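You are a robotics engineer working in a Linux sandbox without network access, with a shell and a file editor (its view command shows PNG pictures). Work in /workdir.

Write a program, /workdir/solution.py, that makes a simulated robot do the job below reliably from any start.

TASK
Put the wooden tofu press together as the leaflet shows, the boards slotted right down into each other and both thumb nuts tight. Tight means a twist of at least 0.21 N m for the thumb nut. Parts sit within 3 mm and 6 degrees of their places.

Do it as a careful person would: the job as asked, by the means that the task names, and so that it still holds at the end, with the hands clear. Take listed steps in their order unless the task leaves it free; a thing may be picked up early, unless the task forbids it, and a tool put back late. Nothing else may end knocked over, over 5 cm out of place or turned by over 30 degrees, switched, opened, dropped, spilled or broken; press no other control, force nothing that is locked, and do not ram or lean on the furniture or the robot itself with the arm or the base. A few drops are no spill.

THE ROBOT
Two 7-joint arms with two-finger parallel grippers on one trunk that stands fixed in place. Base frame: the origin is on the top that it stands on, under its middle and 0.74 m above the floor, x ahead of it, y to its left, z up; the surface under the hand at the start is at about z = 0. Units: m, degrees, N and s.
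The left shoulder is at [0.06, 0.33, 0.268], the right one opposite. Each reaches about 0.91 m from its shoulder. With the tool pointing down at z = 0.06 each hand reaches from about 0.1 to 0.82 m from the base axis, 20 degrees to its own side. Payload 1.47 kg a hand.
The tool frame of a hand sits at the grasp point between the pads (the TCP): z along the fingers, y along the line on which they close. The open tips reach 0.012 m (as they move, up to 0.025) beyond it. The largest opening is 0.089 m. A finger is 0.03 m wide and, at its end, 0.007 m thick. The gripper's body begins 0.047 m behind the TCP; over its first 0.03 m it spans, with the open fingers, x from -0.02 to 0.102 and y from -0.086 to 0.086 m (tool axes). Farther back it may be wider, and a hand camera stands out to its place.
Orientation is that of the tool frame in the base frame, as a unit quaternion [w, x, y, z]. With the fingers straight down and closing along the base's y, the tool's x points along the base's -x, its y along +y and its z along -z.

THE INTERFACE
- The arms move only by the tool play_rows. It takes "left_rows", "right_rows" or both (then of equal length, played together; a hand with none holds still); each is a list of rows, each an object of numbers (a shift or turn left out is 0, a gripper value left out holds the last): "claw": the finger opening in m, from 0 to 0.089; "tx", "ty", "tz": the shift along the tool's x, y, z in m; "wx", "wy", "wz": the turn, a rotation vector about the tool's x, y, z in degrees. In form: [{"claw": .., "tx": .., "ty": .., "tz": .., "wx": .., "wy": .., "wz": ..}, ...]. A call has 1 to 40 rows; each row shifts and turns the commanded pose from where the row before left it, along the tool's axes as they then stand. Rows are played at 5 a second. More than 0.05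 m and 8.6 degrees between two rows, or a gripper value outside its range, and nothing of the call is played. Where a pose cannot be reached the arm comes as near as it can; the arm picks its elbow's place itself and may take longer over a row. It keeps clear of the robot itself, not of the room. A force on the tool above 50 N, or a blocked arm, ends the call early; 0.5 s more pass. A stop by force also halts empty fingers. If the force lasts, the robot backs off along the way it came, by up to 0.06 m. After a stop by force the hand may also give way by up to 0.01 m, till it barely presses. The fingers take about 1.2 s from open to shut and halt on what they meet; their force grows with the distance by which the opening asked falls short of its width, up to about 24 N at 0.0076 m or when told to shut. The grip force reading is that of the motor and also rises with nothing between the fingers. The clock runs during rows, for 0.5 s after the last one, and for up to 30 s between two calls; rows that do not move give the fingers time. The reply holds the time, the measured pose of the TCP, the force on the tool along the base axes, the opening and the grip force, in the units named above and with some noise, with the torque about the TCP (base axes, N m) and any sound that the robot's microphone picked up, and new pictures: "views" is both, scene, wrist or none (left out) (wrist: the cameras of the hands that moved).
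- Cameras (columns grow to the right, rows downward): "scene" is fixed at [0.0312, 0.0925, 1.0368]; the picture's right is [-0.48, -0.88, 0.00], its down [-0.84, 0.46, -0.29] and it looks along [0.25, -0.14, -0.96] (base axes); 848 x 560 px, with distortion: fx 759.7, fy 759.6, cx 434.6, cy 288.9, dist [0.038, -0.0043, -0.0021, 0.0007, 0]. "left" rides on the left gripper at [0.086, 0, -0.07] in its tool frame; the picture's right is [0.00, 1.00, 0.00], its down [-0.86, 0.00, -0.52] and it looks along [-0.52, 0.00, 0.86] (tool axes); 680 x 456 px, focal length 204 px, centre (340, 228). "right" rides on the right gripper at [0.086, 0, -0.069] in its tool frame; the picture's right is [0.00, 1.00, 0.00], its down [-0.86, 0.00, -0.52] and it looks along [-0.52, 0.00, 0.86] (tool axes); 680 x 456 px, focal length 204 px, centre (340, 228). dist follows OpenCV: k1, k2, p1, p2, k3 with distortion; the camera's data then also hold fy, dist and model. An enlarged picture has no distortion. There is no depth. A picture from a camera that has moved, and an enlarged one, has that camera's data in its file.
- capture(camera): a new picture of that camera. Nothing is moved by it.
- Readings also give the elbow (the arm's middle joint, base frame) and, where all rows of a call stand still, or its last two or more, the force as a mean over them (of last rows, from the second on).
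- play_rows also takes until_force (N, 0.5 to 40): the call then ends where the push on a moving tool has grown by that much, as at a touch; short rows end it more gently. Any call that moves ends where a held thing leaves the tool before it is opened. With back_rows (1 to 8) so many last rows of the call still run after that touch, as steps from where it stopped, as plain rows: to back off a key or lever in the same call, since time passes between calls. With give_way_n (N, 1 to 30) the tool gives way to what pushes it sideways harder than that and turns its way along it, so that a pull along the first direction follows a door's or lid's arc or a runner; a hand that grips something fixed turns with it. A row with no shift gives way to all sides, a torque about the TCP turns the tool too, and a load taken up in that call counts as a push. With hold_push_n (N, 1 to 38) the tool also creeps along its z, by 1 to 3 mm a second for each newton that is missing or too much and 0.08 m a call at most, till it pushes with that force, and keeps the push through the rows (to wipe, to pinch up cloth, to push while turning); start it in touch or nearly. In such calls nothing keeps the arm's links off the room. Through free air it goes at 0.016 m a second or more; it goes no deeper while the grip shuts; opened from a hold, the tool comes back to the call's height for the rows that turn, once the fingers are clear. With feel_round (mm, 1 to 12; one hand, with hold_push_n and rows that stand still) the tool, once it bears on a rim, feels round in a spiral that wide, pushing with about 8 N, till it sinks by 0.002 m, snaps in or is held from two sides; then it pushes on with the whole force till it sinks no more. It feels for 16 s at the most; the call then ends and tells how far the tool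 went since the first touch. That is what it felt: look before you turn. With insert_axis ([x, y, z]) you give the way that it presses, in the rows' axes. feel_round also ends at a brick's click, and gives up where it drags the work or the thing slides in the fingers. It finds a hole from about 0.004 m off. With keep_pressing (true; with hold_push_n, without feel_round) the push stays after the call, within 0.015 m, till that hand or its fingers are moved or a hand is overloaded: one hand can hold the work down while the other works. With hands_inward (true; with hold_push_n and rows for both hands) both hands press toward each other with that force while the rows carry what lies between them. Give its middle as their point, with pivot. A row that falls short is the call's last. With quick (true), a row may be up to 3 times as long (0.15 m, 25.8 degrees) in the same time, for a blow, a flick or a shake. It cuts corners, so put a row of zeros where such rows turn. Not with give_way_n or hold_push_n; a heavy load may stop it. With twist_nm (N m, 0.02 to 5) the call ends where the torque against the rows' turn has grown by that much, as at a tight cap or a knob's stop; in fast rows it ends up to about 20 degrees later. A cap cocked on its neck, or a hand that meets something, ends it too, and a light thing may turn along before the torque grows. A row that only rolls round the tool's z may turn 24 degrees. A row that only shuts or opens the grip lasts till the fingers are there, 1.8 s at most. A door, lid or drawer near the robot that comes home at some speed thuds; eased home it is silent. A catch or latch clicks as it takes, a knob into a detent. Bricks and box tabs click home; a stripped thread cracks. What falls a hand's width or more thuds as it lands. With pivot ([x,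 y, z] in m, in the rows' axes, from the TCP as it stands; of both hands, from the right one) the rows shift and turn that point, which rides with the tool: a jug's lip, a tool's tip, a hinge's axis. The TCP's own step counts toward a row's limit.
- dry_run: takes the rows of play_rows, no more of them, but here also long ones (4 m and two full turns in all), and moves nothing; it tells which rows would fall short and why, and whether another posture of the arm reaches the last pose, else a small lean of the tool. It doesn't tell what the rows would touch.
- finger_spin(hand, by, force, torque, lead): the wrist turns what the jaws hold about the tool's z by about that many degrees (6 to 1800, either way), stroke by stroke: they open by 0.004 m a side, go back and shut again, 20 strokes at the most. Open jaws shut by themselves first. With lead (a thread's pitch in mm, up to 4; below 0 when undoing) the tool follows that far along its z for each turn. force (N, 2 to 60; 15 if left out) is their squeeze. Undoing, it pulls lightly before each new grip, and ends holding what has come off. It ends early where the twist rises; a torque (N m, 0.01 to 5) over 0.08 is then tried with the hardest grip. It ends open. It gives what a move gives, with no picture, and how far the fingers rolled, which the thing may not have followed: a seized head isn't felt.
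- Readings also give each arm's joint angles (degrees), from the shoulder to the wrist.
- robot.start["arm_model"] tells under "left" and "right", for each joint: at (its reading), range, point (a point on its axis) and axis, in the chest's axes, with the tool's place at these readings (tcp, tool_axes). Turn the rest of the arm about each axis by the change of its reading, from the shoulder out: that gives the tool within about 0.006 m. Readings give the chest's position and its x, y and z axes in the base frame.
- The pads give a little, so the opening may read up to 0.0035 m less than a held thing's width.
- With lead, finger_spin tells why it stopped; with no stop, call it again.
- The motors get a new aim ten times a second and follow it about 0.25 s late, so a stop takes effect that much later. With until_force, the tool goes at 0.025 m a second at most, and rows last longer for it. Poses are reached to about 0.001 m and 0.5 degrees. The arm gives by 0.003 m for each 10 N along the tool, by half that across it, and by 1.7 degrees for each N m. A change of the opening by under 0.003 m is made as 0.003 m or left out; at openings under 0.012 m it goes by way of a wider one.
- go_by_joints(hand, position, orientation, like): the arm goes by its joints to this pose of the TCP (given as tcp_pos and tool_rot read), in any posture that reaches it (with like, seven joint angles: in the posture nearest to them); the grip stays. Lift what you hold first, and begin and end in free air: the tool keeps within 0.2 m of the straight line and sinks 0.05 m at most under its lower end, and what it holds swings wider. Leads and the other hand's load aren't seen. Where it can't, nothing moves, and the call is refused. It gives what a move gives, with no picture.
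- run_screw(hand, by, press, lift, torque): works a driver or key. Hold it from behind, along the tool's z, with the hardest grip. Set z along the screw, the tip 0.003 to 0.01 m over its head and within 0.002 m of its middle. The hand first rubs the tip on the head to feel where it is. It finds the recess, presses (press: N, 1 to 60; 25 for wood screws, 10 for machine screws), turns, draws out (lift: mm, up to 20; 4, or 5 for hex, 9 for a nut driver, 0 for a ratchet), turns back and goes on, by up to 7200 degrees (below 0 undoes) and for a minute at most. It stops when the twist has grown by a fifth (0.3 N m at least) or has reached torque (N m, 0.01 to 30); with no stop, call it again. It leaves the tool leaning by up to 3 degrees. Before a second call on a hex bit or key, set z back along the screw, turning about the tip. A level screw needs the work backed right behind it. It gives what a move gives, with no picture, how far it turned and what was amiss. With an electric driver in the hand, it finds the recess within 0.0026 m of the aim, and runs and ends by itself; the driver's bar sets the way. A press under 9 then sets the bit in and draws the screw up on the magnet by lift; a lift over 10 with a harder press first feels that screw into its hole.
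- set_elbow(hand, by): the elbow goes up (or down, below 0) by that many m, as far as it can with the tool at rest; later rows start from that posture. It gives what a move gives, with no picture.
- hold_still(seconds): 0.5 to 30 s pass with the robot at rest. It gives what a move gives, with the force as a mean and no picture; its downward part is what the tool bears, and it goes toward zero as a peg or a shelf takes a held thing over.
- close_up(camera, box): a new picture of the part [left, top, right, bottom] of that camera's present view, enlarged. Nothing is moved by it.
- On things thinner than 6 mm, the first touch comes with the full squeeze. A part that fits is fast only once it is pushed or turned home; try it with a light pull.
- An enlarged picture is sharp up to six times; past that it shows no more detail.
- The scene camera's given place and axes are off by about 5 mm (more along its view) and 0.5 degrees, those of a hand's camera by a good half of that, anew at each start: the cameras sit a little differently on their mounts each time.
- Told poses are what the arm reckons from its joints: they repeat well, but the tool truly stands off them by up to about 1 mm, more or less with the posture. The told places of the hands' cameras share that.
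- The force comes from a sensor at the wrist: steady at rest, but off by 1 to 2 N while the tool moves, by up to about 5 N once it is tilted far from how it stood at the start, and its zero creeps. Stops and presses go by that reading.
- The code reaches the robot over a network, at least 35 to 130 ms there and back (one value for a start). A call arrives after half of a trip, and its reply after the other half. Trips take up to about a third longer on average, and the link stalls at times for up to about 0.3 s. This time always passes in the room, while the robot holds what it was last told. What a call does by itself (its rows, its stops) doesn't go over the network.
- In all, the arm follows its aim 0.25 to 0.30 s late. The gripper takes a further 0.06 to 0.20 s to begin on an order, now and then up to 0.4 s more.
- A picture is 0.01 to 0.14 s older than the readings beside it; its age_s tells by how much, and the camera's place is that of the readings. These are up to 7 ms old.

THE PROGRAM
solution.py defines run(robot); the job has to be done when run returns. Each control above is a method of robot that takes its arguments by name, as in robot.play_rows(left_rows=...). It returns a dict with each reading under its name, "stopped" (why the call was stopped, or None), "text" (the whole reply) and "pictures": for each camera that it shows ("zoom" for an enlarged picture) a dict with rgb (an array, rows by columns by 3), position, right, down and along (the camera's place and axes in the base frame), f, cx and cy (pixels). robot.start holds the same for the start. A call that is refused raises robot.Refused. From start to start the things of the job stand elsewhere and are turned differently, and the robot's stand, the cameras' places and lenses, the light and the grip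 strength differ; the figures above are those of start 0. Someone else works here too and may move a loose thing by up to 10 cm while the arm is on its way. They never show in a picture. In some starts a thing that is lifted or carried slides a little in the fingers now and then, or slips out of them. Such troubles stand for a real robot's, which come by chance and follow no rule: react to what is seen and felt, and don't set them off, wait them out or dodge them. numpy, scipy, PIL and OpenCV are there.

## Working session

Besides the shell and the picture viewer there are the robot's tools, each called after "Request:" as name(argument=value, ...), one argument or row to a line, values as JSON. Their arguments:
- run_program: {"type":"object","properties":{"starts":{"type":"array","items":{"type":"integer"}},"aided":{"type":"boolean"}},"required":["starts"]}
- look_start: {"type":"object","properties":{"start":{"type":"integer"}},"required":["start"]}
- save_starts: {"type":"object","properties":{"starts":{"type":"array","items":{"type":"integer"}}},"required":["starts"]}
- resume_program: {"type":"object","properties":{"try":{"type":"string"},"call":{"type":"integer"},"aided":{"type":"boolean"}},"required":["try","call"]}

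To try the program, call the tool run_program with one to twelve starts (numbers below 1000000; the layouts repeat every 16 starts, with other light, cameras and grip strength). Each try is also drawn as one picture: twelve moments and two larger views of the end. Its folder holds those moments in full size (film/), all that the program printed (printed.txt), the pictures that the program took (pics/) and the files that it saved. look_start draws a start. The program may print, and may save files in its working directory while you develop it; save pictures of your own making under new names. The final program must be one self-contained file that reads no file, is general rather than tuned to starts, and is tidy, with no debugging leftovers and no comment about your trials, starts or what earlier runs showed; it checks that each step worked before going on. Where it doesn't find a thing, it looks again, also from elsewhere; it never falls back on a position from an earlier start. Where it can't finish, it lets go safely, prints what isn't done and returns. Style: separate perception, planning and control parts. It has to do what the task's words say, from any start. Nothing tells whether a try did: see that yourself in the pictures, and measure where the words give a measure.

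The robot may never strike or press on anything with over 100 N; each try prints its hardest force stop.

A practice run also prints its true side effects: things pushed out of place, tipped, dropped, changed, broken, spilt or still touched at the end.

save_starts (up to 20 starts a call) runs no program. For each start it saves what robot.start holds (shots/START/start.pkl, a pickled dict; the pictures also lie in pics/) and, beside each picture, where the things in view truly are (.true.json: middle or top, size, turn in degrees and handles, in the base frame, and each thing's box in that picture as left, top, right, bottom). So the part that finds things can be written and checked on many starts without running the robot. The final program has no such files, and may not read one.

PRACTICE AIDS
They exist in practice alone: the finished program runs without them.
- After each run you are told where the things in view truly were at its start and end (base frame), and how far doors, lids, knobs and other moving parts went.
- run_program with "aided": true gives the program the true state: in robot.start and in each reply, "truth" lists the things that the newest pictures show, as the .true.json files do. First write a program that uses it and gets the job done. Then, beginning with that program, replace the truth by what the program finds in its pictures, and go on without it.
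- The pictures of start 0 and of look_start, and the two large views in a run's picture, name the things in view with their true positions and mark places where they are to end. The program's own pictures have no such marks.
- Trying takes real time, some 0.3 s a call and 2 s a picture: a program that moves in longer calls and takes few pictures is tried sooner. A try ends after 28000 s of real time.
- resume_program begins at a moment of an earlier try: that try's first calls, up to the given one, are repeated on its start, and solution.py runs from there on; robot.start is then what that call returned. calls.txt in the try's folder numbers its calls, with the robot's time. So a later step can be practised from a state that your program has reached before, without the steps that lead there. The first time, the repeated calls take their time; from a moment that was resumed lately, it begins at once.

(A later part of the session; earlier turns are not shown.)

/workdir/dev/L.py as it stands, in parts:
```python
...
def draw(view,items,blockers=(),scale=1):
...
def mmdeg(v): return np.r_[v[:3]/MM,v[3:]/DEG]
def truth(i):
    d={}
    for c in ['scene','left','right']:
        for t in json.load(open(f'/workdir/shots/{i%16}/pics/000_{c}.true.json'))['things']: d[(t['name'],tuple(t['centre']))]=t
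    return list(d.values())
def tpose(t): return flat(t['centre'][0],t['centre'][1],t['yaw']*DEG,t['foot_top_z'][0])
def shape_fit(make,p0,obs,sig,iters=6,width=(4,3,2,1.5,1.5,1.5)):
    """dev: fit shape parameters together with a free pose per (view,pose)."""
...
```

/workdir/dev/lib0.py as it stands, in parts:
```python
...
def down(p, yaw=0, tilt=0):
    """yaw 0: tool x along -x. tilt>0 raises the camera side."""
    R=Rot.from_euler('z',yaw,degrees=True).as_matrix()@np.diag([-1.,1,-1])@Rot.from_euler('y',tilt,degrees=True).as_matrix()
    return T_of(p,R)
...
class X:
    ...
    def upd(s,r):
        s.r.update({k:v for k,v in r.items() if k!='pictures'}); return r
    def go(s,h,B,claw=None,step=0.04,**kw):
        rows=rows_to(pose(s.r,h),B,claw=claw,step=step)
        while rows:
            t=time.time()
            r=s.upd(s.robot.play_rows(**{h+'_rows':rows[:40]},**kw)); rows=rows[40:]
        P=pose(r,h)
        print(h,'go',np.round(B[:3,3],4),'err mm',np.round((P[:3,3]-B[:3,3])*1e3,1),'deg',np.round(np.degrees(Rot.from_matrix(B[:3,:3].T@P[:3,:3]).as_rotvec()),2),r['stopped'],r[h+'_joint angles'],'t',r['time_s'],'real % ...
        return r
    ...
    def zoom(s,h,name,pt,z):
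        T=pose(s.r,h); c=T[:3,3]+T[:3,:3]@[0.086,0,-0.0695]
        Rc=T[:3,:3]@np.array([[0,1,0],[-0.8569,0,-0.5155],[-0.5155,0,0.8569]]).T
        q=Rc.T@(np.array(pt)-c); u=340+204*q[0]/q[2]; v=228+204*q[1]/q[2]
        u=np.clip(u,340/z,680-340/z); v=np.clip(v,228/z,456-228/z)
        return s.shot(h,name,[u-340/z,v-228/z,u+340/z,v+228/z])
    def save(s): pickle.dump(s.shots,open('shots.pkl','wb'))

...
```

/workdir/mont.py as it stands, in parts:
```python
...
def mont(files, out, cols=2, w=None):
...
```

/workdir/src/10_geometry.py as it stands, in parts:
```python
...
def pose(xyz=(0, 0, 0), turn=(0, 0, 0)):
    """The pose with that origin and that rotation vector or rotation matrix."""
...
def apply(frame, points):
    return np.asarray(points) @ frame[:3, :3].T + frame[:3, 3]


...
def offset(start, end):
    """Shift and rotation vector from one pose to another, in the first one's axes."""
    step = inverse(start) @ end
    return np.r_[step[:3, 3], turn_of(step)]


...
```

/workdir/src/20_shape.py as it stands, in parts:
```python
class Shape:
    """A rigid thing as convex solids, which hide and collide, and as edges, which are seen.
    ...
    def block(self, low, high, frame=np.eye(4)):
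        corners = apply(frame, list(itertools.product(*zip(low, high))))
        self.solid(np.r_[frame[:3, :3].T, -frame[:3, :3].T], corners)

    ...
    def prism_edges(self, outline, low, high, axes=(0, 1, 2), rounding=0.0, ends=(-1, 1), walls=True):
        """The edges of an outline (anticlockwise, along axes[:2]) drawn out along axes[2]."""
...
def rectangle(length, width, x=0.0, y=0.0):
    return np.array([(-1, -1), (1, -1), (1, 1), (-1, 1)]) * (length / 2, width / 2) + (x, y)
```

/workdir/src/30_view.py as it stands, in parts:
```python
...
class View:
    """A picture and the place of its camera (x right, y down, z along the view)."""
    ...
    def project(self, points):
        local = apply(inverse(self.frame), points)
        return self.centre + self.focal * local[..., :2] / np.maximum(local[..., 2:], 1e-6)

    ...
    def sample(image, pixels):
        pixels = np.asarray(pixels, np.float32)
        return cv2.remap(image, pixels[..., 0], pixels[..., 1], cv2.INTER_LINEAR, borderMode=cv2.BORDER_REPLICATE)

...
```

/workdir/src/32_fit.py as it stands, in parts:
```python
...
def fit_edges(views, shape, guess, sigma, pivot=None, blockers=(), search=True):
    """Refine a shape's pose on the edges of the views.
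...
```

```bash
cd /workdir; cat dev/lib0.py; cat solution.py; cat mont.py
```

```text
import numpy as np, cv2, pickle, time
from scipy.spatial.transform import Rotation as Rot
def T_of(p, R):
    T=np.eye(4); T[:3,:3]=R; T[:3,3]=p; return T
def down(p, yaw=0, tilt=0):
    """yaw 0: tool x along -x. tilt>0 raises the camera side."""
    R=Rot.from_euler('z',yaw,degrees=True).as_matrix()@np.diag([-1.,1,-1])@Rot.from_euler('y',tilt,degrees=True).as_matrix()
    return T_of(p,R)
def pose(r,h):
    w,x,y,z=r[h+'_tool_rot']
    return T_of(r[h+'_tcp_pos'],Rot.from_quat([x,y,z,w]).as_matrix())
def rows_to(A,B,step=0.04,turn=8,claw=None):
    rv=Rot.from_matrix(A[:3,:3].T@B[:3,:3]).as_rotvec(); d=B[:3,3]-A[:3,3]
    n=int(max(1,np.ceil(np.linalg.norm(d)/step),np.ceil(np.degrees(np.linalg.norm(rv))/turn)))
    out=[];R=A[:3,:3]
    for i in range(n):
        t=R.T@d/n; w=np.degrees(rv/n)
        row=dict(tx=t[0],ty=t[1],tz=t[2],wx=w[0],wy=w[1],wz=w[2])
        row={k:float(v) for k,v in row.items()}
        if claw is not None: row['claw']=claw
        out.append(row); R=R@Rot.from_rotvec(rv/n).as_matrix()
    return out
class X:
    def __init__(s,robot):
        s.robot=robot; s.r=dict(robot.start); s.shots=[]
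    def upd(s,r):
        s.r.update({k:v for k,v in r.items() if k!='pictures'}); return r
    def go(s,h,B,claw=None,step=0.04,**kw):
        rows=rows_to(pose(s.r,h),B,claw=claw,step=step)
        while rows:
            t=time.time()
            r=s.upd(s.robot.play_rows(**{h+'_rows':rows[:40]},**kw)); rows=rows[40:]
        P=pose(r,h)
        print(h,'go',np.round(B[:3,3],4),'err mm',np.round((P[:3,3]-B[:3,3])*1e3,1),'deg',np.round(np.degrees(Rot.from_matrix(B[:3,:3].T@P[:3,:3]).as_rotvec()),2),r['stopped'],r[h+'_joint angles'],'t',r['time_s'],'real %.1f'%(time.time()-t))
        return r
    def shot(s,h,name,box=None):
        t=time.time()
        r=s.robot.capture(camera=h) if box is None else s.robot.close_up(camera=h,box=[float(b) for b in box])
        p=r['pictures'][h if box is None else 'zoom']
        s.shots.append(dict(p,name=name,hand=h,state={k:v for k,v in s.r.items() if k not in('pictures','text','arm_model')}))
        print('shot',name,p['rgb'].shape,p['f'],p['cx'],p['cy'],'real %.1f'%(time.time()-t))
        return p
    def zoom(s,h,name,pt,z):
        T=pose(s.r,h); c=T[:3,3]+T[:3,:3]@[0.086,0,-0.0695]
        Rc=T[:3,:3]@np.array([[0,1,0],[-0.8569,0,-0.5155],[-0.5155,0,0.8569]]).T
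        q=Rc.T@(np.array(pt)-c); u=340+204*q[0]/q[2]; v=228+204*q[1]/q[2]
        u=np.clip(u,340/z,680-340/z); v=np.clip(v,228/z,456-228/z)
        return s.shot(h,name,[u-340/z,v-228/z,u+340/z,v+228/z])
    def save(s): pickle.dump(s.shots,open('shots.pkl','wb'))

def _rot(axis, ang):
    K=np.array([[0,-axis[2],axis[1]],[axis[2],0,-axis[0]],[-axis[1],axis[0],0]])
    return np.eye(3)+np.sin(ang)[:,None,None]*K+(1-np.cos(ang))[:,None,None]*(K@K)
class Chain:
    def __init__(s,m):
        s.at=np.radians(m['at']); s.lim=np.radians(m['range'])
        s.p=np.array(m['point'])+[0,0,.268]; s.a=np.array(m['axis']); s.a/=np.linalg.norm(s.a,axis=1)[:,None]
        s.tcp=np.array(m['tcp'])+[0,0,.268]; s.R=Rot.from_matrix(np.array(m['tool_axes']).T).as_matrix()
    def fk(s,q):
        R=np.tile(np.eye(3),(len(q),1,1)); t=np.zeros((len(q),3)); P=[];A=[]
        for i in range(7):
            P.append(R@s.p[i]+t); A.append(R@s.a[i])
            R=R@_rot(s.a[i],q[:,i]-s.at[i]); t=P[-1]-R@s.p[i]
        return R@s.R,R@s.tcp+t,np.stack(P,1),np.stack(A,1)
    def ik(s,T):
        az=np.arctan2(*(T[:3,3]-s.p[0])[1::-1])*s.a[0][2]
        q=np.array([[az+d,-.3,-d,2.1,e,1.2,w] for d in(-.8,0,.8) for w in(-2.4,-.8,.8,2.4) for e in (0,-1.5,1.5)])
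        for it in range(80):
            R,t,P,A=s.fk(q); J=np.concatenate([np.cross(A,t[:,None]-P),A*.3],2).transpose(0,2,1)
            e=np.c_[T[:3,3]-t,.3*Rot.from_matrix(T[:3,:3]@R.transpose(0,2,1)).as_rotvec()]
            g=-q*np.array([0,0,.1,0,.1,0,0])*(it<60)
            d=(J.transpose(0,2,1)@np.linalg.solve(J@J.transpose(0,2,1)+1e-4*np.eye(6),(e-(J@g[...,None])[...,0])[...,None]))[...,0]+g
            q=np.clip(q+d/np.maximum(1,np.abs(d).max(1)/.3)[:,None],s.lim[:,0]+.1,s.lim[:,1]-.1)
        ok=np.linalg.norm(e,axis=1)<1e-3
        if not ok.any(): return None
        c=np.where(ok,np.abs(q[:,2])+np.abs(q[:,4])*.5+.1*np.abs(q[:,6]),99)
        return np.degrees(q[np.argmin(c)])
def _jump(s,h,B):
    q=Chain(s.robot.start['arm_model'][h]).ik(B) if not hasattr(s,'model') else Chain(s.model[h]).ik(B)
    x,y,z,w=Rot.from_matrix(B[:3,:3]).as_quat(); t=time.time(); q0=s.r[h+'_joint angles']; t0=s.r['time_s']
    try:
        r=s.upd(s.robot.go_by_joints(hand=h,position=[float(v) for v in B[:3,3]],orientation=[float(v) for v in(w,x,y,z)],**({} if q is None else dict(like=[float(v) for v in q]))))
    except s.robot.Refused as e:
        print('REFUSED',h,np.round(B[:3,3],3),q,e); return None
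    P=pose(r,h)
    print(h,'jump',np.round(B[:3,3],3),'err',np.round((P[:3,3]-B[:3,3])*1e3,1),np.round(np.degrees(Rot.from_matrix(B[:3,:3].T@P[:3,:3]).as_rotvec()),2),r['stopped'],'dq',None if q is None else np.round(np.abs(q-r[h+'_joint angles']).max(),1),'moved',np.round(np.abs(np.array(q0)-r[h+'_joint angles']).max()),'dt %.1f'%(r['time_s']-t0),'real %.1f'%(time.time()-t))
    return r
X.jump=_jump
def _claw(s,h,w): return s.upd(s.robot.play_rows(**{h+'_rows':[dict(claw=w)]}))
X.claw=_claw
def _szoom(s,name,pt,z):
    p=s.robot.start['pictures']['scene']
    q=(np.asarray(pt)-p['position'])@np.array([p['right'],p['down'],p['along']]).T
    u,v=p['cx']+p['f']*q[0]/q[2],p['cy']+p['f']*q[1]/q[2]
    u=np.clip(u,424/z,848-424/z); v=np.clip(v,280/z,560-280/z)
    return s.shot('scene',name,[u-424/z,v-280/z,u+424/z,v+280/z])
X.szoom=_szoom
import numpy as np, cv2, pickle, time
from scipy.spatial.transform import Rotation as Rot
def T_of(p, R):
    T=np.eye(4); T[:3,:3]=R; T[:3,3]=p; return T
def down(p, yaw=0, tilt=0):
    """yaw 0: tool x along -x. tilt>0 raises the camera side."""
    R=Rot.from_euler('z',yaw,degrees=True).as_matrix()@np.diag([-1.,1,-1])@Rot.from_euler('y',tilt,degrees=True).as_matrix()
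    return T_of(p,R)
def pose(r,h):
    w,x,y,z=r[h+'_tool_rot']
    return T_of(r[h+'_tcp_pos'],Rot.from_quat([x,y,z,w]).as_matrix())
def rows_to(A,B,step=0.04,turn=8,claw=None):
    rv=Rot.from_matrix(A[:3,:3].T@B[:3,:3]).as_rotvec(); d=B[:3,3]-A[:3,3]
    n=int(max(1,np.ceil(np.linalg.norm(d)/step),np.ceil(np.degrees(np.linalg.norm(rv))/turn)))
    out=[];R=A[:3,:3]
    for i in range(n):
        t=R.T@d/n; w=np.degrees(rv/n)
        row=dict(tx=t[0],ty=t[1],tz=t[2],wx=w[0],wy=w[1],wz=w[2])
        row={k:float(v) for k,v in row.items()}
        if claw is not None: row['claw']=claw
        out.append(row); R=R@Rot.from_rotvec(rv/n).as_matrix()
    return out
class X:
    def __init__(s,robot):
        s.robot=robot; s.r=dict(robot.start); s.shots=[]
    def upd(s,r):
        s.r.update({k:v for k,v in r.items() if k!='pictures'}); return r
    def go(s,h,B,claw=None,step=0.04,**kw):
        rows=rows_to(pose(s.r,h),B,claw=claw,step=step)
        while rows:
            t=time.time()
            r=s.upd(s.robot.play_rows(**{h+'_rows':rows[:40]},**kw)); rows=rows[40:]
        P=pose(r,h)
        if r['stopped']: print(h,'go',np.round(B[:3,3],4),'err mm',np.round((P[:3,3]-B[:3,3])*1e3,1),'deg',np.round(np.degrees(Rot.from_matrix(B[:3,:3].T@P[:3,:3]).as_rotvec()),2),r['stopped'],r[h+'_joint angles'],'t',r['time_s'],'real %.1f'%(time.time()-t))
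        return r
    def shot(s,h,name,box=None):
        t=time.time()
        r=s.robot.capture(camera=h) if box is None else s.robot.close_up(camera=h,box=[float(b) for b in box])
        p=r['pictures'][h if box is None else 'zoom']
        s.shots.append(dict(p,name=name,hand=h,state={k:v for k,v in s.r.items() if k not in('pictures','text','arm_model')}))

        return p
    def zoom(s,h,name,pt,z):
        T=pose(s.r,h); c=T[:3,3]+T[:3,:3]@[0.086,0,-0.0695]
        Rc=T[:3,:3]@np.array([[0,1,0],[-0.8569,0,-0.5155],[-0.5155,0,0.8569]]).T
        q=Rc.T@(np.array(pt)-c); u=340+204*q[0]/q[2]; v=228+204*q[1]/q[2]
        u=np.clip(u,340/z,680-340/z); v=np.clip(v,228/z,456-228/z)
        return s.shot(h,name,[u-340/z,v-228/z,u+340/z,v+228/z])
    def save(s): pickle.dump(s.shots,open('shots.pkl','wb'))

def _rot(axis, ang):
    K=np.array([[0,-axis[2],axis[1]],[axis[2],0,-axis[0]],[-axis[1],axis[0],0]])
    return np.eye(3)+np.sin(ang)[:,None,None]*K+(1-np.cos(ang))[:,None,None]*(K@K)
class Chain:
    def __init__(s,m):
        s.at=np.radians(m['at']); s.lim=np.radians(m['range'])
        s.p=np.array(m['point'])+[0,0,.268]; s.a=np.array(m['axis']); s.a/=np.linalg.norm(s.a,axis=1)[:,None]
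        s.tcp=np.array(m['tcp'])+[0,0,.268]; s.R=Rot.from_matrix(np.array(m['tool_axes']).T).as_matrix()
    def fk(s,q):
        R=np.tile(np.eye(3),(len(q),1,1)); t=np.zeros((len(q),3)); P=[];A=[]
        for i in range(7):
            P.append(R@s.p[i]+t); A.append(R@s.a[i])
            R=R@_rot(s.a[i],q[:,i]-s.at[i]); t=P[-1]-R@s.p[i]
        return R@s.R,R@s.tcp+t,np.stack(P,1),np.stack(A,1)
    def ik(s,T):
        az=np.arctan2(*(T[:3,3]-s.p[0])[1::-1])*s.a[0][2]
        q=np.array([[az+d,-.3,-d,2.1,e,1.2,w] for d in(-.8,0,.8) for w in(-2.4,-.8,.8,2.4) for e in (0,-1.5,1.5)])
        for it in range(80):
            R,t,P,A=s.fk(q); J=np.concatenate([np.cross(A,t[:,None]-P),A*.3],2).transpose(0,2,1)
            e=np.c_[T[:3,3]-t,.3*Rot.from_matrix(T[:3,:3]@R.transpose(0,2,1)).as_rotvec()]
            g=-q*np.array([0,0,.1,0,.1,0,0])*(it<60)
            d=(J.transpose(0,2,1)@np.linalg.solve(J@J.transpose(0,2,1)+1e-4*np.eye(6),(e-(J@g[...,None])[...,0])[...,None]))[...,0]+g
            q=np.clip(q+d/np.maximum(1,np.abs(d).max(1)/.3)[:,None],s.lim[:,0]+.1,s.lim[:,1]-.1)
        ok=np.linalg.norm(e,axis=1)<1e-3
        if not ok.any(): return None
        c=np.where(ok,np.abs(q[:,2])+np.abs(q[:,4])*.5+.1*np.abs(q[:,6]),99)
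        return np.degrees(q[np.argmin(c)])
def _jump(s,h,B):
    q=Chain(s.robot.start['arm_model'][h]).ik(B) if not hasattr(s,'model') else Chain(s.model[h]).ik(B)
    x,y,z,w=Rot.from_matrix(B[:3,:3]).as_quat(); t=time.time(); q0=s.r[h+'_joint angles']; t0=s.r['time_s']
    try:
        r=s.upd(s.robot.go_by_joints(hand=h,position=[float(v) for v in B[:3,3]],orientation=[float(v) for v in(w,x,y,z)],**({} if q is None else dict(like=[float(v) for v in q]))))
    except s.robot.Refused as e:
        print('REFUSED',h,np.round(B[:3,3],3),q,e); return None
    P=pose(r,h)
    if r['stopped']: print(h,'jump',np.round(B[:3,3],3),'err',np.round((P[:3,3]-B[:3,3])*1e3,1),np.round(np.degrees(Rot.from_matrix(B[:3,:3].T@P[:3,:3]).as_rotvec()),2),r['stopped'],'dq',None if q is None else np.round(np.abs(q-r[h+'_joint angles']).max(),1),'moved',np.round(np.abs(np.array(q0)-r[h+'_joint angles']).max()),'dt %.1f'%(r['time_s']-t0),'real %.1f'%(time.time()-t))
    return r
X.jump=_jump
def _claw(s,h,w): return s.upd(s.robot.play_rows(**{h+'_rows':[dict(claw=w)]}))
X.claw=_claw
def _szoom(s,name,pt,z):
    p=s.robot.start['pictures']['scene']
    q=(np.asarray(pt)-p['position'])@np.array([p['right'],p['down'],p['along']]).T
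    u,v=p['cx']+p['f']*q[0]/q[2],p['cy']+p['f']*q[1]/q[2]
    u=np.clip(u,424/z,848-424/z); v=np.clip(v,280/z,560-280/z)
    return s.shot('scene',name,[u-424/z,v-280/z,u+424/z,v+280/z])
X.szoom=_szoom
def run(robot):
    x=X(robot)
    tr={t['name']:t for t in robot.start['truth']}
    B=np.array(tr['tofu press base']['centre']); B[2]=0.04
    park={'left':down([0.30,0.47,0.38],20),'right':down([0.33,-0.36,0.38],-15)}
    for h in park:
        P=pose(x.r,h).copy(); P[2,3]=0.36; x.go(h,P)
    for h,s in (('left',-1),('right',1)):
        x.jump('left',park['left']) if h=='right' else x.jump('right',park['right'])
        for k,(dx,dy,z,yaw,tilt) in enumerate([(0.03,0,0.22,0,0),(0.03,0,0.22,-50*s,0),(0.03,0,0.22,-100*s,0),(0.03,0,0.22,-140*s,0),(0.03,0,0.22,-180*s,0),(0.0,-0.08*s,0.3,-90*s,0),(0.0,0,0.2,-10*s,25),(0.03,0.06*s,0.3,-10*s,10)]):
            if x.jump(h,down([B[0]+dx,B[1]+dy,z],yaw,tilt)) is None: continue
            x.zoom(h,'base',B,1.7 if z<0.25 else 2.4)
            if k in(2,3,5): x.shot(h,'fing',[170,190,510,418])
        x.jump(h,park[h])
    x.save()
    pickle.dump(robot.start['truth'],open('truth.pkl','wb'))
    import os,sys; sys.stdout.flush(); open('log.txt','w')
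import sys, cv2, numpy as np
def mont(files, out, cols=2, w=None):
    ims=[cv2.imread(f) if isinstance(f,str) else f for f in files]
    if w: ims=[cv2.resize(i,(w,int(i.shape[0]*w/i.shape[1])),interpolation=cv2.INTER_AREA) for i in ims]
    H=max(i.shape[0] for i in ims); W=max(i.shape[1] for i in ims)
    rows=(len(ims)+cols-1)//cols
    o=np.zeros((H*rows,W*cols,3),np.uint8)
    for k,i in enumerate(ims):
        o[k//cols*H:k//cols*H+i.shape[0],k%cols*W:k%cols*W+i.shape[1]]=i
    cv2.imwrite(out,o)
if __name__=='__main__':
    mont(sys.argv[4:],sys.argv[1],int(sys.argv[2]),int(sys.argv[3]) or None)
```

View /workdir/start0/pics/000_scene.png

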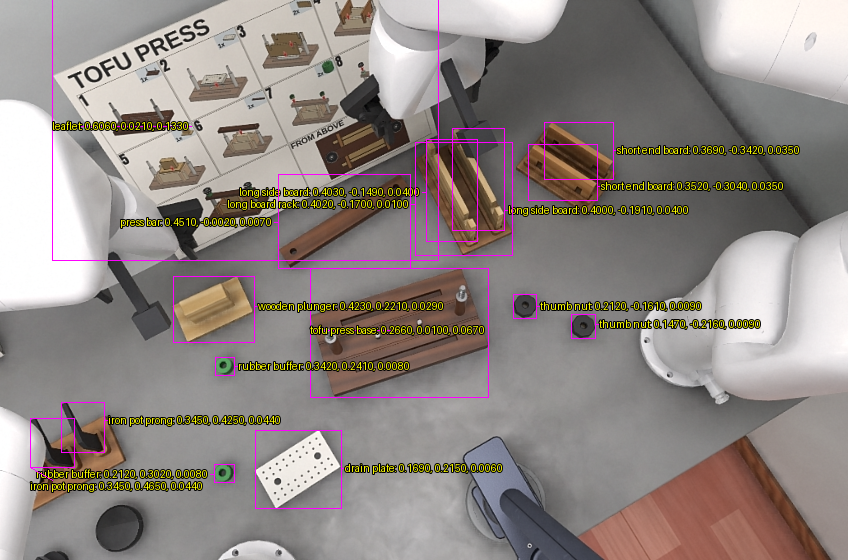

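```bash
cd /workdir; python3 - <<'E'
exec(open('dev/L.py').read())
for t in truth(0): print({k:v for k,v in t.items() if k not in('box',)})
s=pickle.load(open('shots/0/start.pkl','rb'))
print(s.keys()); print(s['arm_model']['right']); print(s['text'][:1500])
E
python3 mont.py pics/a.png 2 0 shots/0/pics/000_left.png shots/0/pics/000_right.png
```

```text
{'name': 'tofu press base', 'centre': [0.266, 0.01, 0.067], 'size': [0.22, 0.116, 0.134], 'yaw': 79.0, 'tilt': 0, 'foot_top_z': [0.0, 0.134]}
{'name': 'drain plate', 'centre': [0.169, 0.215, 0.006], 'size': [0.097, 0.057, 0.012], 'yaw': -87.0, 'tilt': 0, 'foot_top_z': [0.0, 0.012]}
{'name': 'long side board', 'centre': [0.403, -0.149, 0.04], 'size': [0.144, 0.008, 0.06], 'yaw': 176.0, 'tilt': 0, 'foot_top_z': [0.01, 0.07]}
{'name': 'short end board', 'centre': [0.352, -0.304, 0.035], 'size': [0.104, 0.008, 0.05], 'yaw': -156.0, 'tilt': 0, 'foot_top_z': [0.01, 0.06]}
{'name': 'long side board', 'centre': [0.4, -0.191, 0.04], 'size': [0.144, 0.008, 0.06], 'yaw': 176.0, 'tilt': 0, 'foot_top_z': [0.01, 0.07]}
{'name': 'short end board', 'centre': [0.369, -0.342, 0.035], 'size': [0.104, 0.008, 0.05], 'yaw': -156.0, 'tilt': 0, 'foot_top_z': [0.01, 0.06]}
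{'name': 'wooden plunger', 'centre': [0.423, 0.221, 0.029], 'size': [0.097, 0.057, 0.058], 'yaw': -93.0, 'tilt': 0, 'foot_top_z': [0.0, 0.058]}
{'name': 'press bar', 'centre': [0.451, -0.002, 0.007], 'size': [0.208, 0.028, 0.014], 'yaw': 95.0, 'tilt': 0, 'foot_top_z': [0.0, 0.014]}
{'name': 'rubber buffer', 'centre': [0.342, 0.241, 0.008], 'size': [0.022, 0.022, 0.016], 'yaw': 53.0, 'tilt': 0, 'foot_top_z': [0.0, 0.016]}
{'name': 'rubber buffer', 'centre': [0.212, 0.302, 0.008], 'size': [0.022, 0.022, 0.016], 'yaw': 35.0, 'tilt': 0, 'foot_top_z': [0.0, 0.016]}
{'name': 'thumb nut', 'centre': [0.212, -0.161, 0.009], 'size': [0.032, 0.032, 0.018], 'yaw': 72.0, 'tilt': 0, 'foot_top_z': [0.0, 0.018]}
{'name': 'thumb nut', 'centre': [0.147, -0.216, 0.009], 'size': [0.032, 0.032, 0.018], 'yaw': 69.0, 'tilt': 0, 'foot_top_z': [0.0, 0.018]}
{'name': 'iron pot prong', 'centre': [0.345, 0.425, 0.044], 'size': [0.062, 0.006, 0.068], 'yaw': -180.0, 'tilt': 0, 'foot_top_z': [0.01, 0.078]}
{'name': 'iron pot prong', 'centre': [0.345, 0.465, 0.044], 'size': [0.062, 0.006, 0.068], 'yaw': -180.0, 'tilt': 0, 'foot_top_z': [0.01, 0.078]}
{'name': 'leaflet', 'centre': [0.606, 0.021, 0.133], 'size': [0.42, 0.193, 0.265], 'yaw': -91.0, 'tilt': 0, 'foot_top_z': [0.0, 0.265]}
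{'name': 'long board rack', 'centre': [0.402, -0.17, 0.01], 'size': [0.08, 0.166, 0.02], 'yaw': -94.0, 'tilt': 0, 'foot_top_z': [0.0, 0.02]}
dict_keys(['stopped', 'text', 'time_s', 'left_tcp_pos', 'left_tool_rot', 'left_force', 'left_wrist_torque', 'left_gripper_width', 'left_gripper_force', 'left_joint angles', 'left_elbow', 'right_tcp_pos', 'right_tool_rot', 'right_force', 'right_wrist_torque', 'right_gripper_width', 'right_gripper_force', 'right_joint angles', 'right_elbow', 'chest position', 'chest axes', 'pictures', 'arm_model'])
{'at': [49.66, -16.52, -11.43, 112.7, -3.26, 83.49, -141.0], 'range': [[-175.0, 175.0], [-116.0, 118.0], [-175.0, 175.0], [-3.0, 181.0], [-175.0, 175.0], [-95.0, 178.0], [-175.0, 175.0]], 'point': [[0.06, -0.33, 0.0], [0.06, -0.33, 0.0], [0.0061, -0.3935, 0.2809], [0.0459, -0.3626, 0.2956], [0.3197, -0.1461, 0.3338], [0.3197, -0.1461, 0.3338], [0.3788, -0.0982, 0.2369]], 'axis': [[0.0, 0.0, 1.0], [-0.7622, 0.6474, 0.0], [-0.1841, -0.2167, 0.9587], [-0.6241, 0.7793, 0.0563], [0.7716, 0.626, -0.1128], [-0.6301, 0.7765, -0.0002], [0.0006, 0.0002, -1.0]], 'slides': [False, False, False, False, False, False, False], 'tcp': [0.3789, -0.0982, 0.0871], 'tool_axes': [[-1.0, -0.001, -0.0006], [-0.0011, 1.0, 0.0002], [0.0006, 0.0002, -1.0]]}
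time_s: 0.0
left_tcp_pos: [0.4009, 0.2311, 0.2716]
left_tool_rot: [0.0, 0.0, 1.0, 0.0]
left_force: [0.0, 0.0, 0.0]
left_wrist_torque: [0.0, 0.0, 0.0]
left_gripper_width: 0.0888
left_gripper_force: 0.0
left_joint angles: [36.6, -25.0, -17.3, 132.7, -7.7, 71.4, -156.8]
left_elbow: [0.0058, 0.3889, 0.555]
right_tcp_pos: [0.3789, -0.098, 0.3549]
right_tool_rot: [0.0, -0.001, 1.0, 0.0]
right_force: [0.0, 0.0, 0.0]
right_wrist_torque: [0.0, 0.0, 0.0]
right_gripper_width: 0.0888
right_gripper_force: 0.1
right_joint angles: [49.7, -16.5, -11.4, 112.7, -3.3, 83.5, -141.0]
right_elbow: [0.0459, -0.3629, 0.564]
chest position: [0.0, 0.0002, 0.268]
chest axes: [[1.0, 0.0004, 0.0], [-0.0004, 1.0, 0.0], [0.0, 0.0, 1.0]]
```

View /workdir/pics/a.png

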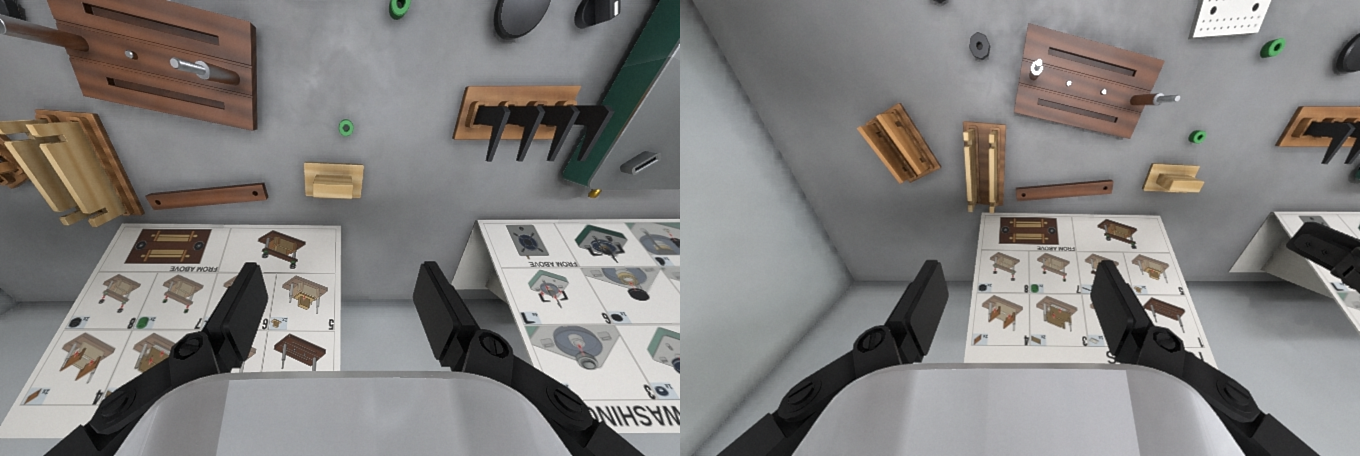

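```bash
cd /workdir; python3 - <<'E'
exec(open('dev/L.py').read())
cal=pickle.load(open('dev/cal.pkl','rb'))
S4={s['name']:s for s in pickle.load(open('runs/004_start0/shots.pkl','rb'))}
S5={s['name']:s for s in pickle.load(open('runs/005_start0/shots.pkl','rb'))}
print(list(S4),list(S5))
def V(s): c=cal[0,s['hand']]; return View(s,pose(c[:3],c[3:]))
g=lambda s,p=.55:(255*(s['rgb'][...,::-1]/255)**p).astype(np.uint8)
mont([g(S5['nut']),g(S5['post'],.9),g(S4['plunger0'],1),g(S4['plunger1'],1)],'pics/a.png',2)
for s in (S5['nut'],S4['plunger0'],S4['plunger1']): print(s['position'],s['f'])
E
```

```text
['b0', 'b0z', 'fing', 'b1z', 'post1', 'b2z', 'b3z', 'long0', 'long1', 'short0', 'short1', 'nut', 'plunger0', 'plunger1', 'buffer', 'plate', 'bar'] ['yz0.089', 'yz0.057', 'yz0.02', 'yz0.0', 'xz0.089', 'xz0.057', 'xz0.02', 'xz0.0', 'long0', 'long1', 'short0', 'short1', 'nut', 'post']
[ 0.155 -0.161  0.129] 1221.6
[0.324 0.22  0.181] 509.0
[0.357 0.295 0.18 ] 509.0
```

View /workdir/pics/a.png

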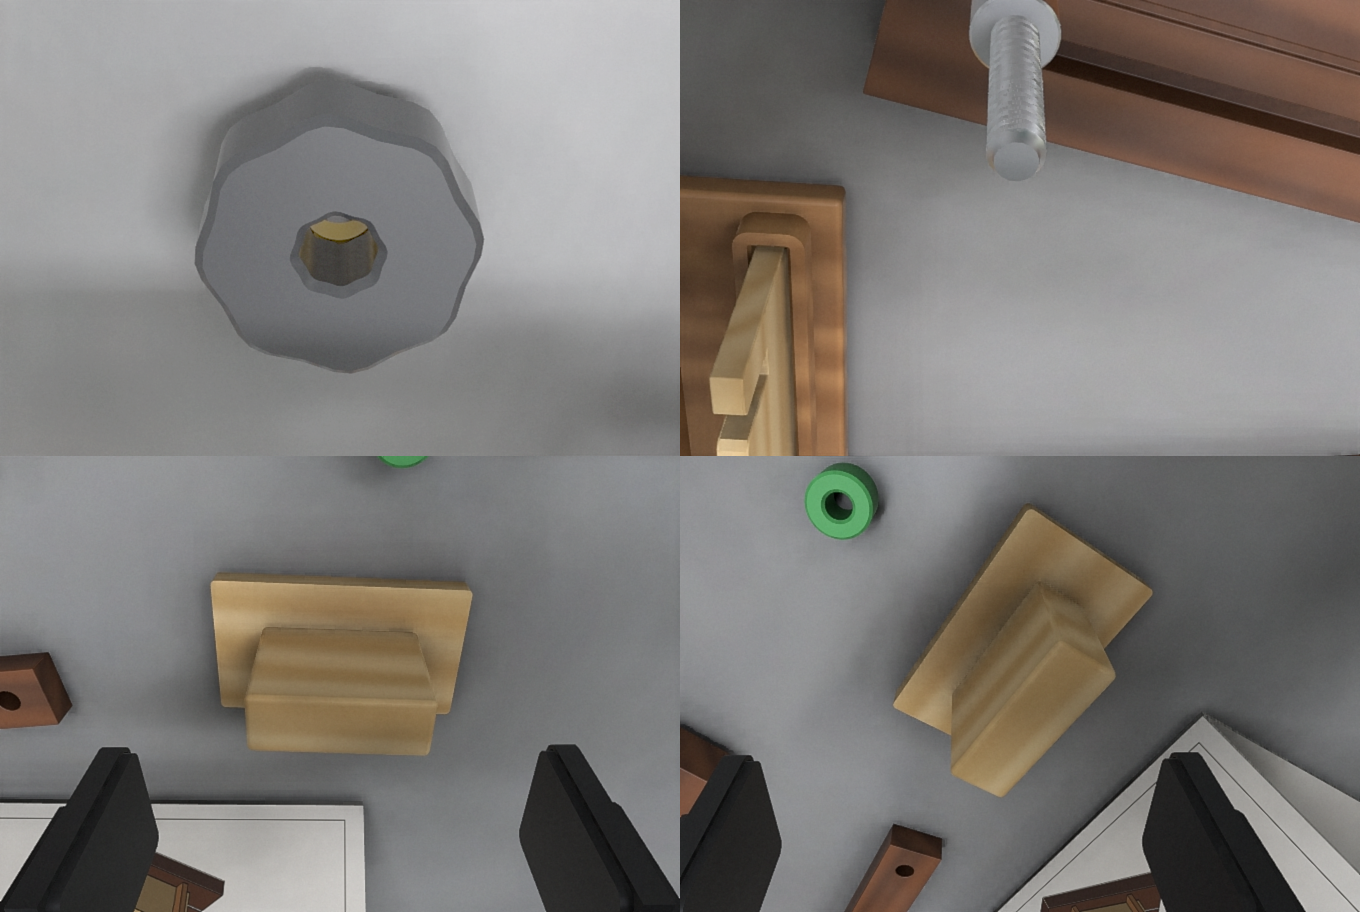

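```bash
cd /workdir; cat > dev/t.py <<'E'
exec(open('dev/L.py').read())
cal=pickle.load(open('dev/cal.pkl','rb'))
S4={s['name']:s for s in pickle.load(open('runs/004_start0/shots.pkl','rb'))}
S5={s['name']:s for s in pickle.load(open('runs/005_start0/shots.pkl','rb'))}
def V(s): c=cal[0,s['hand']]; return View(s,pose(c[:3],c[3:]))
tr=truth(0); P=lambda n:[tpose(t) for t in tr if n in t['name']]
v=V(S5['nut']); T=[T for T in P('nut') if T[0,3]>.2][0]
c=np.zeros(3)
ang=np.arange(0,360,1.)*DEG
def prof(z,r0,r1,c):
    r=np.arange(r0,r1,.02)*MM
    Pw=apply(T,np.stack(np.broadcast_arrays(np.cos(ang)[:,None]*r,np.sin(ang)[:,None]*r,z),-1)+c)
    return r,v.sample(v.rgb,v.project(Pw))
r,im=prof(.018,12.5,17.5,c)
g=im.mean(2); d=np.gradient(ndimage.gaussian_filter(g,(1,2)),axis=1)
rr=r[d.argmin(1)]
A=np.c_[np.ones(360),np.cos(ang),np.sin(ang),np.cos(8*ang),np.sin(8*ang),np.cos(16*ang),np.sin(16*ang)]
w=np.ones(360)
for i in range(10):
    x=np.linalg.lstsq(A*w[:,None],rr*w,rcond=None)[0]; w=1/(1+((A@x-rr)/.00015)**2)
print(x/MM, np.degrees(np.arctan2(x[4],x[3]))/8)
c[:2]=x[1:3]
r,im=prof(.018,2.5,17.5,c)
im=(255*(im[...,::-1]/255)**.6*1.5).clip(0,255).astype(np.uint8)
im=cv2.resize(im.transpose(1,0,2),(1440,750))
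for k in range(3,18): cv2.line(im,(0,int((k-2.5)*50)),(30,int((k-2.5)*50)),(0,255,255)); cv2.putText(im,str(k),(32,int((k-2.5)*50)+4),0,.4,(0,255,255))
for k in range(0,360,15): cv2.line(im,(k*4,400),(k*4,430 if k%45 else 470),(0,255,255))
cv2.imwrite('pics/a.png',im)
# plunger
def plunger(p,r1=1.5*MM,r2=2*MM):
    L,W,t,hl,hw,H=p; s=Shape()
    s.block((-L/2,-W/2,0),(L/2,W/2,t)); s.prism_edges(rectangle(L,W),0,t,rounding=r1)
    s.block((-hl/2,-hw/2,t),(hl/2,hw/2,H)); s.prism_edges(rectangle(hl,hw),t,H,rounding=r2,ends=(1,))
    return s
ims=[]
for r1,r2 in((1,1),(1.5,1.5),(2,2),(1.5,3)):
    mk=lambda p:plunger(p,r1*MM,r2*MM); p=np.array([97,57,10,60,22,58.])*MM; sig=[1.5*MM]*2+[.3*MM,.1*DEG,.1*DEG,1*DEG]
    obs=[(V(S4[n]),P('plunger')[0],[]) for n in('plunger0','plunger1')]
    obs=[(o[0],fit_edges([o[0]],mk(p),o[1],sig,blockers=o[2]).pose,o[2]) for o in obs]
    for w in[(4,3,2),(3,2,1.5,1.5)]: p,sd,poses=shape_fit(mk,p,obs,sig,width=w)
    print(r1,r2,p/MM,sd/MM,[mmdeg(offset(P('plunger')[0],q)) for q in poses])
    if r1==r2==1.5: ims=[draw(o[0],[(mk(p),q)],scale=2)[50:750,300:1000] for o,q in zip(obs,poses)]
mont(ims,'pics/b.png',2)
E
python3 dev/t.py
```

```text
[14.479 -0.388 -0.408 -0.461 -0.095  0.004 -0.   ] -21.045279087665524
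1 1 [98.78  58.457  8.921 60.057 22.678 56.723] [0.2   0.164 0.2   0.155 0.099 0.202] [array([-0.463,  1.262,  0.015,  0.028, -0.024,  0.145]), array([-0.381,  1.382,  0.084,  0.001,  0.003,  0.256])]
1.5 1.5 [97.427 57.841 11.862 59.333 22.652 58.944] [0.343 0.221 0.534 0.223 0.115 0.407] [array([-0.375, -0.289, -0.069,  0.043, -0.026,  0.134]), array([-1.63 ,  0.232,  0.03 ,  0.002,  0.02 ,  0.26 ])]
2 2 [97.015 57.886 12.931 59.172 22.826 59.694] [0.259 0.187 0.37  0.182 0.105 0.299] [array([-0.35 , -0.81 , -0.02 ,  0.038, -0.027,  0.123]), array([-1.793, -0.118, -0.036, -0.027, -0.02 ,  0.254])]
1.5 3 [97.792 58.025 11.278 59.844 23.377 60.008] [0.362 0.239 0.578 0.31  0.398 0.72 ] [array([-0.4  ,  0.024, -0.07 , -0.008, -0.025,  0.181]), array([-1.007,  0.443,  0.135,  0.014, -0.005,  0.31 ])]
```

View /workdir/pics/a.png

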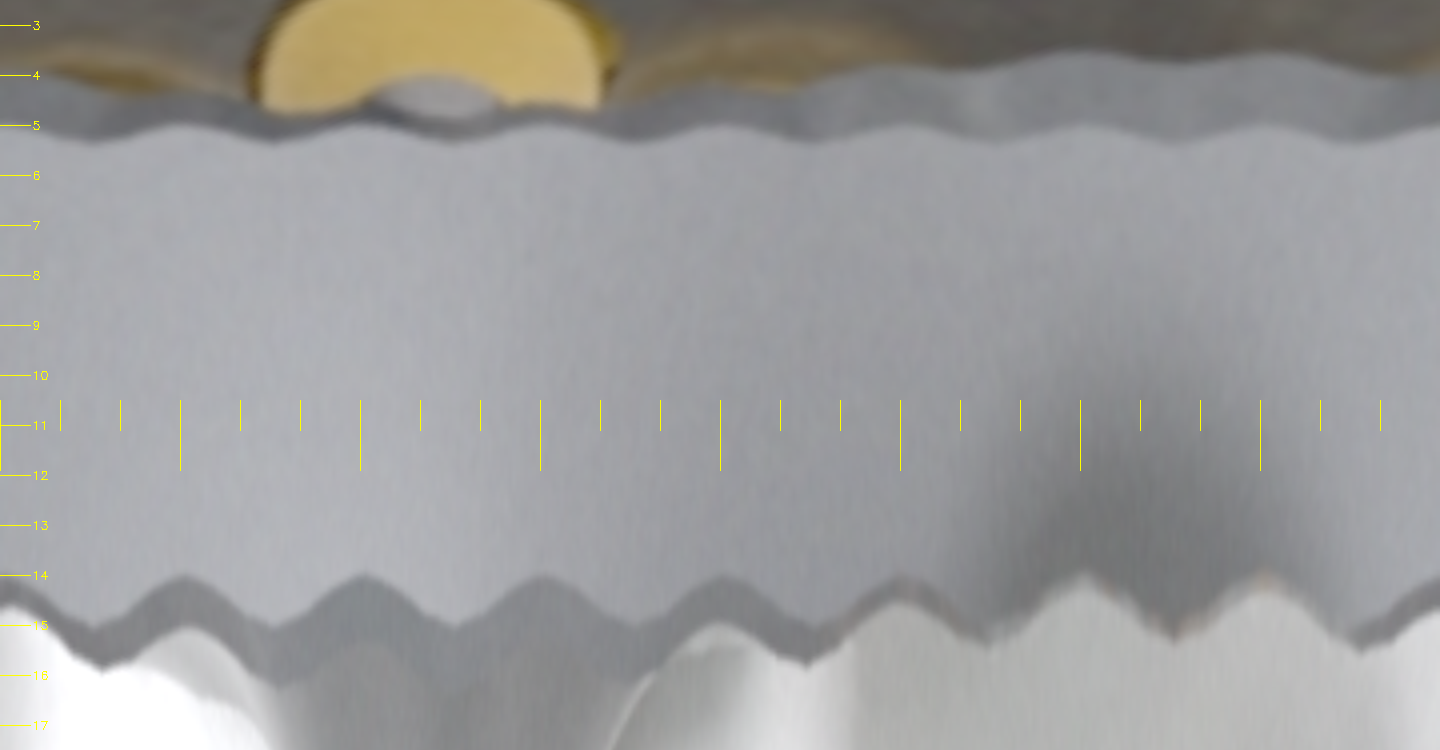

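View /workdir/pics/b.png

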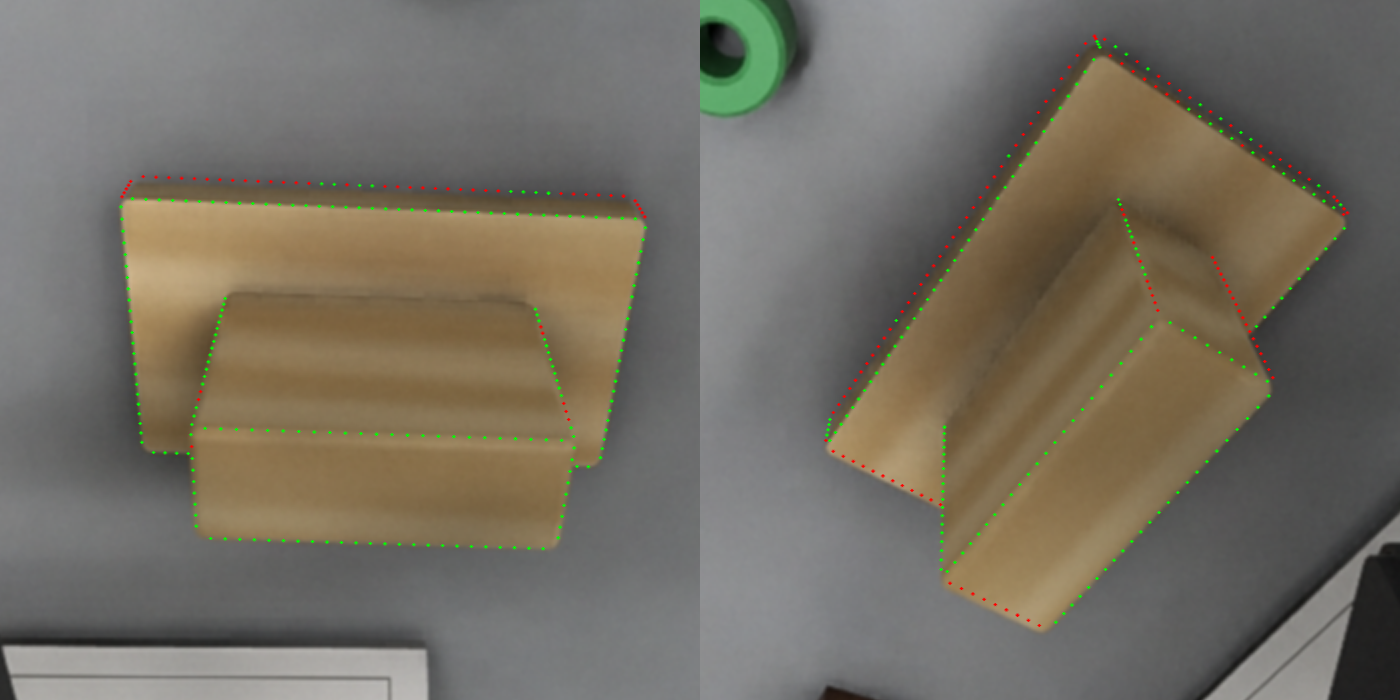

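```bash
cd /workdir; cp solution.py dev/collect6.py; cat dev/lib0.py > solution.py; cat >> solution.py <<'E'
def run(robot):
    import io,contextlib
    x=X(robot); h='left'
    quiet=lambda: contextlib.redirect_stdout(io.StringIO())
    with quiet():
        x.jump('right',down([0.33,-0.36,0.38],-15))
        PL=np.array([0.423,0.221,0.025])
        for k,(p,yaw,tilt) in enumerate([([0.38,0.221,0.05],0,-35),([0.40,0.221,0.10],0,-10),([0.40,0.17,0.10],80,-25),([0.42,0.22,0.12],50,0),([0.42,0.22,0.12],-50,0)]):
            x.jump(h,down([p[0]-.03,p[1],0.2],yaw,0))
            if k==0: p=[0.36,0.221,0.09]; tilt=-25
            x.go(h,down(p,yaw,tilt)); x.zoom(h,'pl%d'%k,PL,2.0); x.go(h,down([p[0]-.03,p[1],0.2],yaw,0))
        x.save()
        post=np.array([0.2828,0.0964,0.1345])
        x.jump(h,down([post[0],post[1],0.2],-11))
    R=down([0,0,0],-11)[:3,:3]
    def probe(px,py,z0):
        top=post-R@[px,py,0]
        with quiet():
            x.go(h,down([top[0],top[1],0.1345-0.025],-11))
            x.go(h,down([top[0],top[1],0.1345-z0],-11))
        n=int((0.092-z0)/0.002)
        r=x.upd(robot.play_rows(left_rows=[dict(tz=0.002)]*n,until_force=2.5))
        print('probe x %.0f y %.0f depth %.1f'%(px*1e3,py*1e3,(0.1345-r['left_tcp_pos'][2])*1e3),r['left_force'],(r['stopped'] or '')[:30])
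        with quiet():
            x.go(h,down([top[0],top[1],0.1345-0.025],-11))
    with quiet(): x.go(h,down([post[0],post[1],0.1345-0.025],-11))
    for px in [0,-.015,-.025,-.032,-.038,-.044,-.05,-.056,-.062,-.068,-.074,.015,.025,.032,.038,.044,.05,.058,.066,.074,.082,.09,.098,.104,.11,.116,.122,.128]:
        probe(px,0,0.032)
    for py in [.01,.016,.022,.028,.034,.04,.048]: probe(.09,-py,0.032)
    for py in [.01,.016,.022,.028,.034]: probe(.09,py,0.032)
    with quiet(): x.go(h,down([post[0]+.09,post[1]-.018,0.2],-11)); x.go(h,down([post[0]-.05,post[1],0.2],-11))
    for py in [.012,.02,.028,.036]: probe(-.05,py,0.032)
    with quiet(): x.go(h,down([post[0]-.05,post[1],0.2],-11))
E
```

```text
(no output)
```

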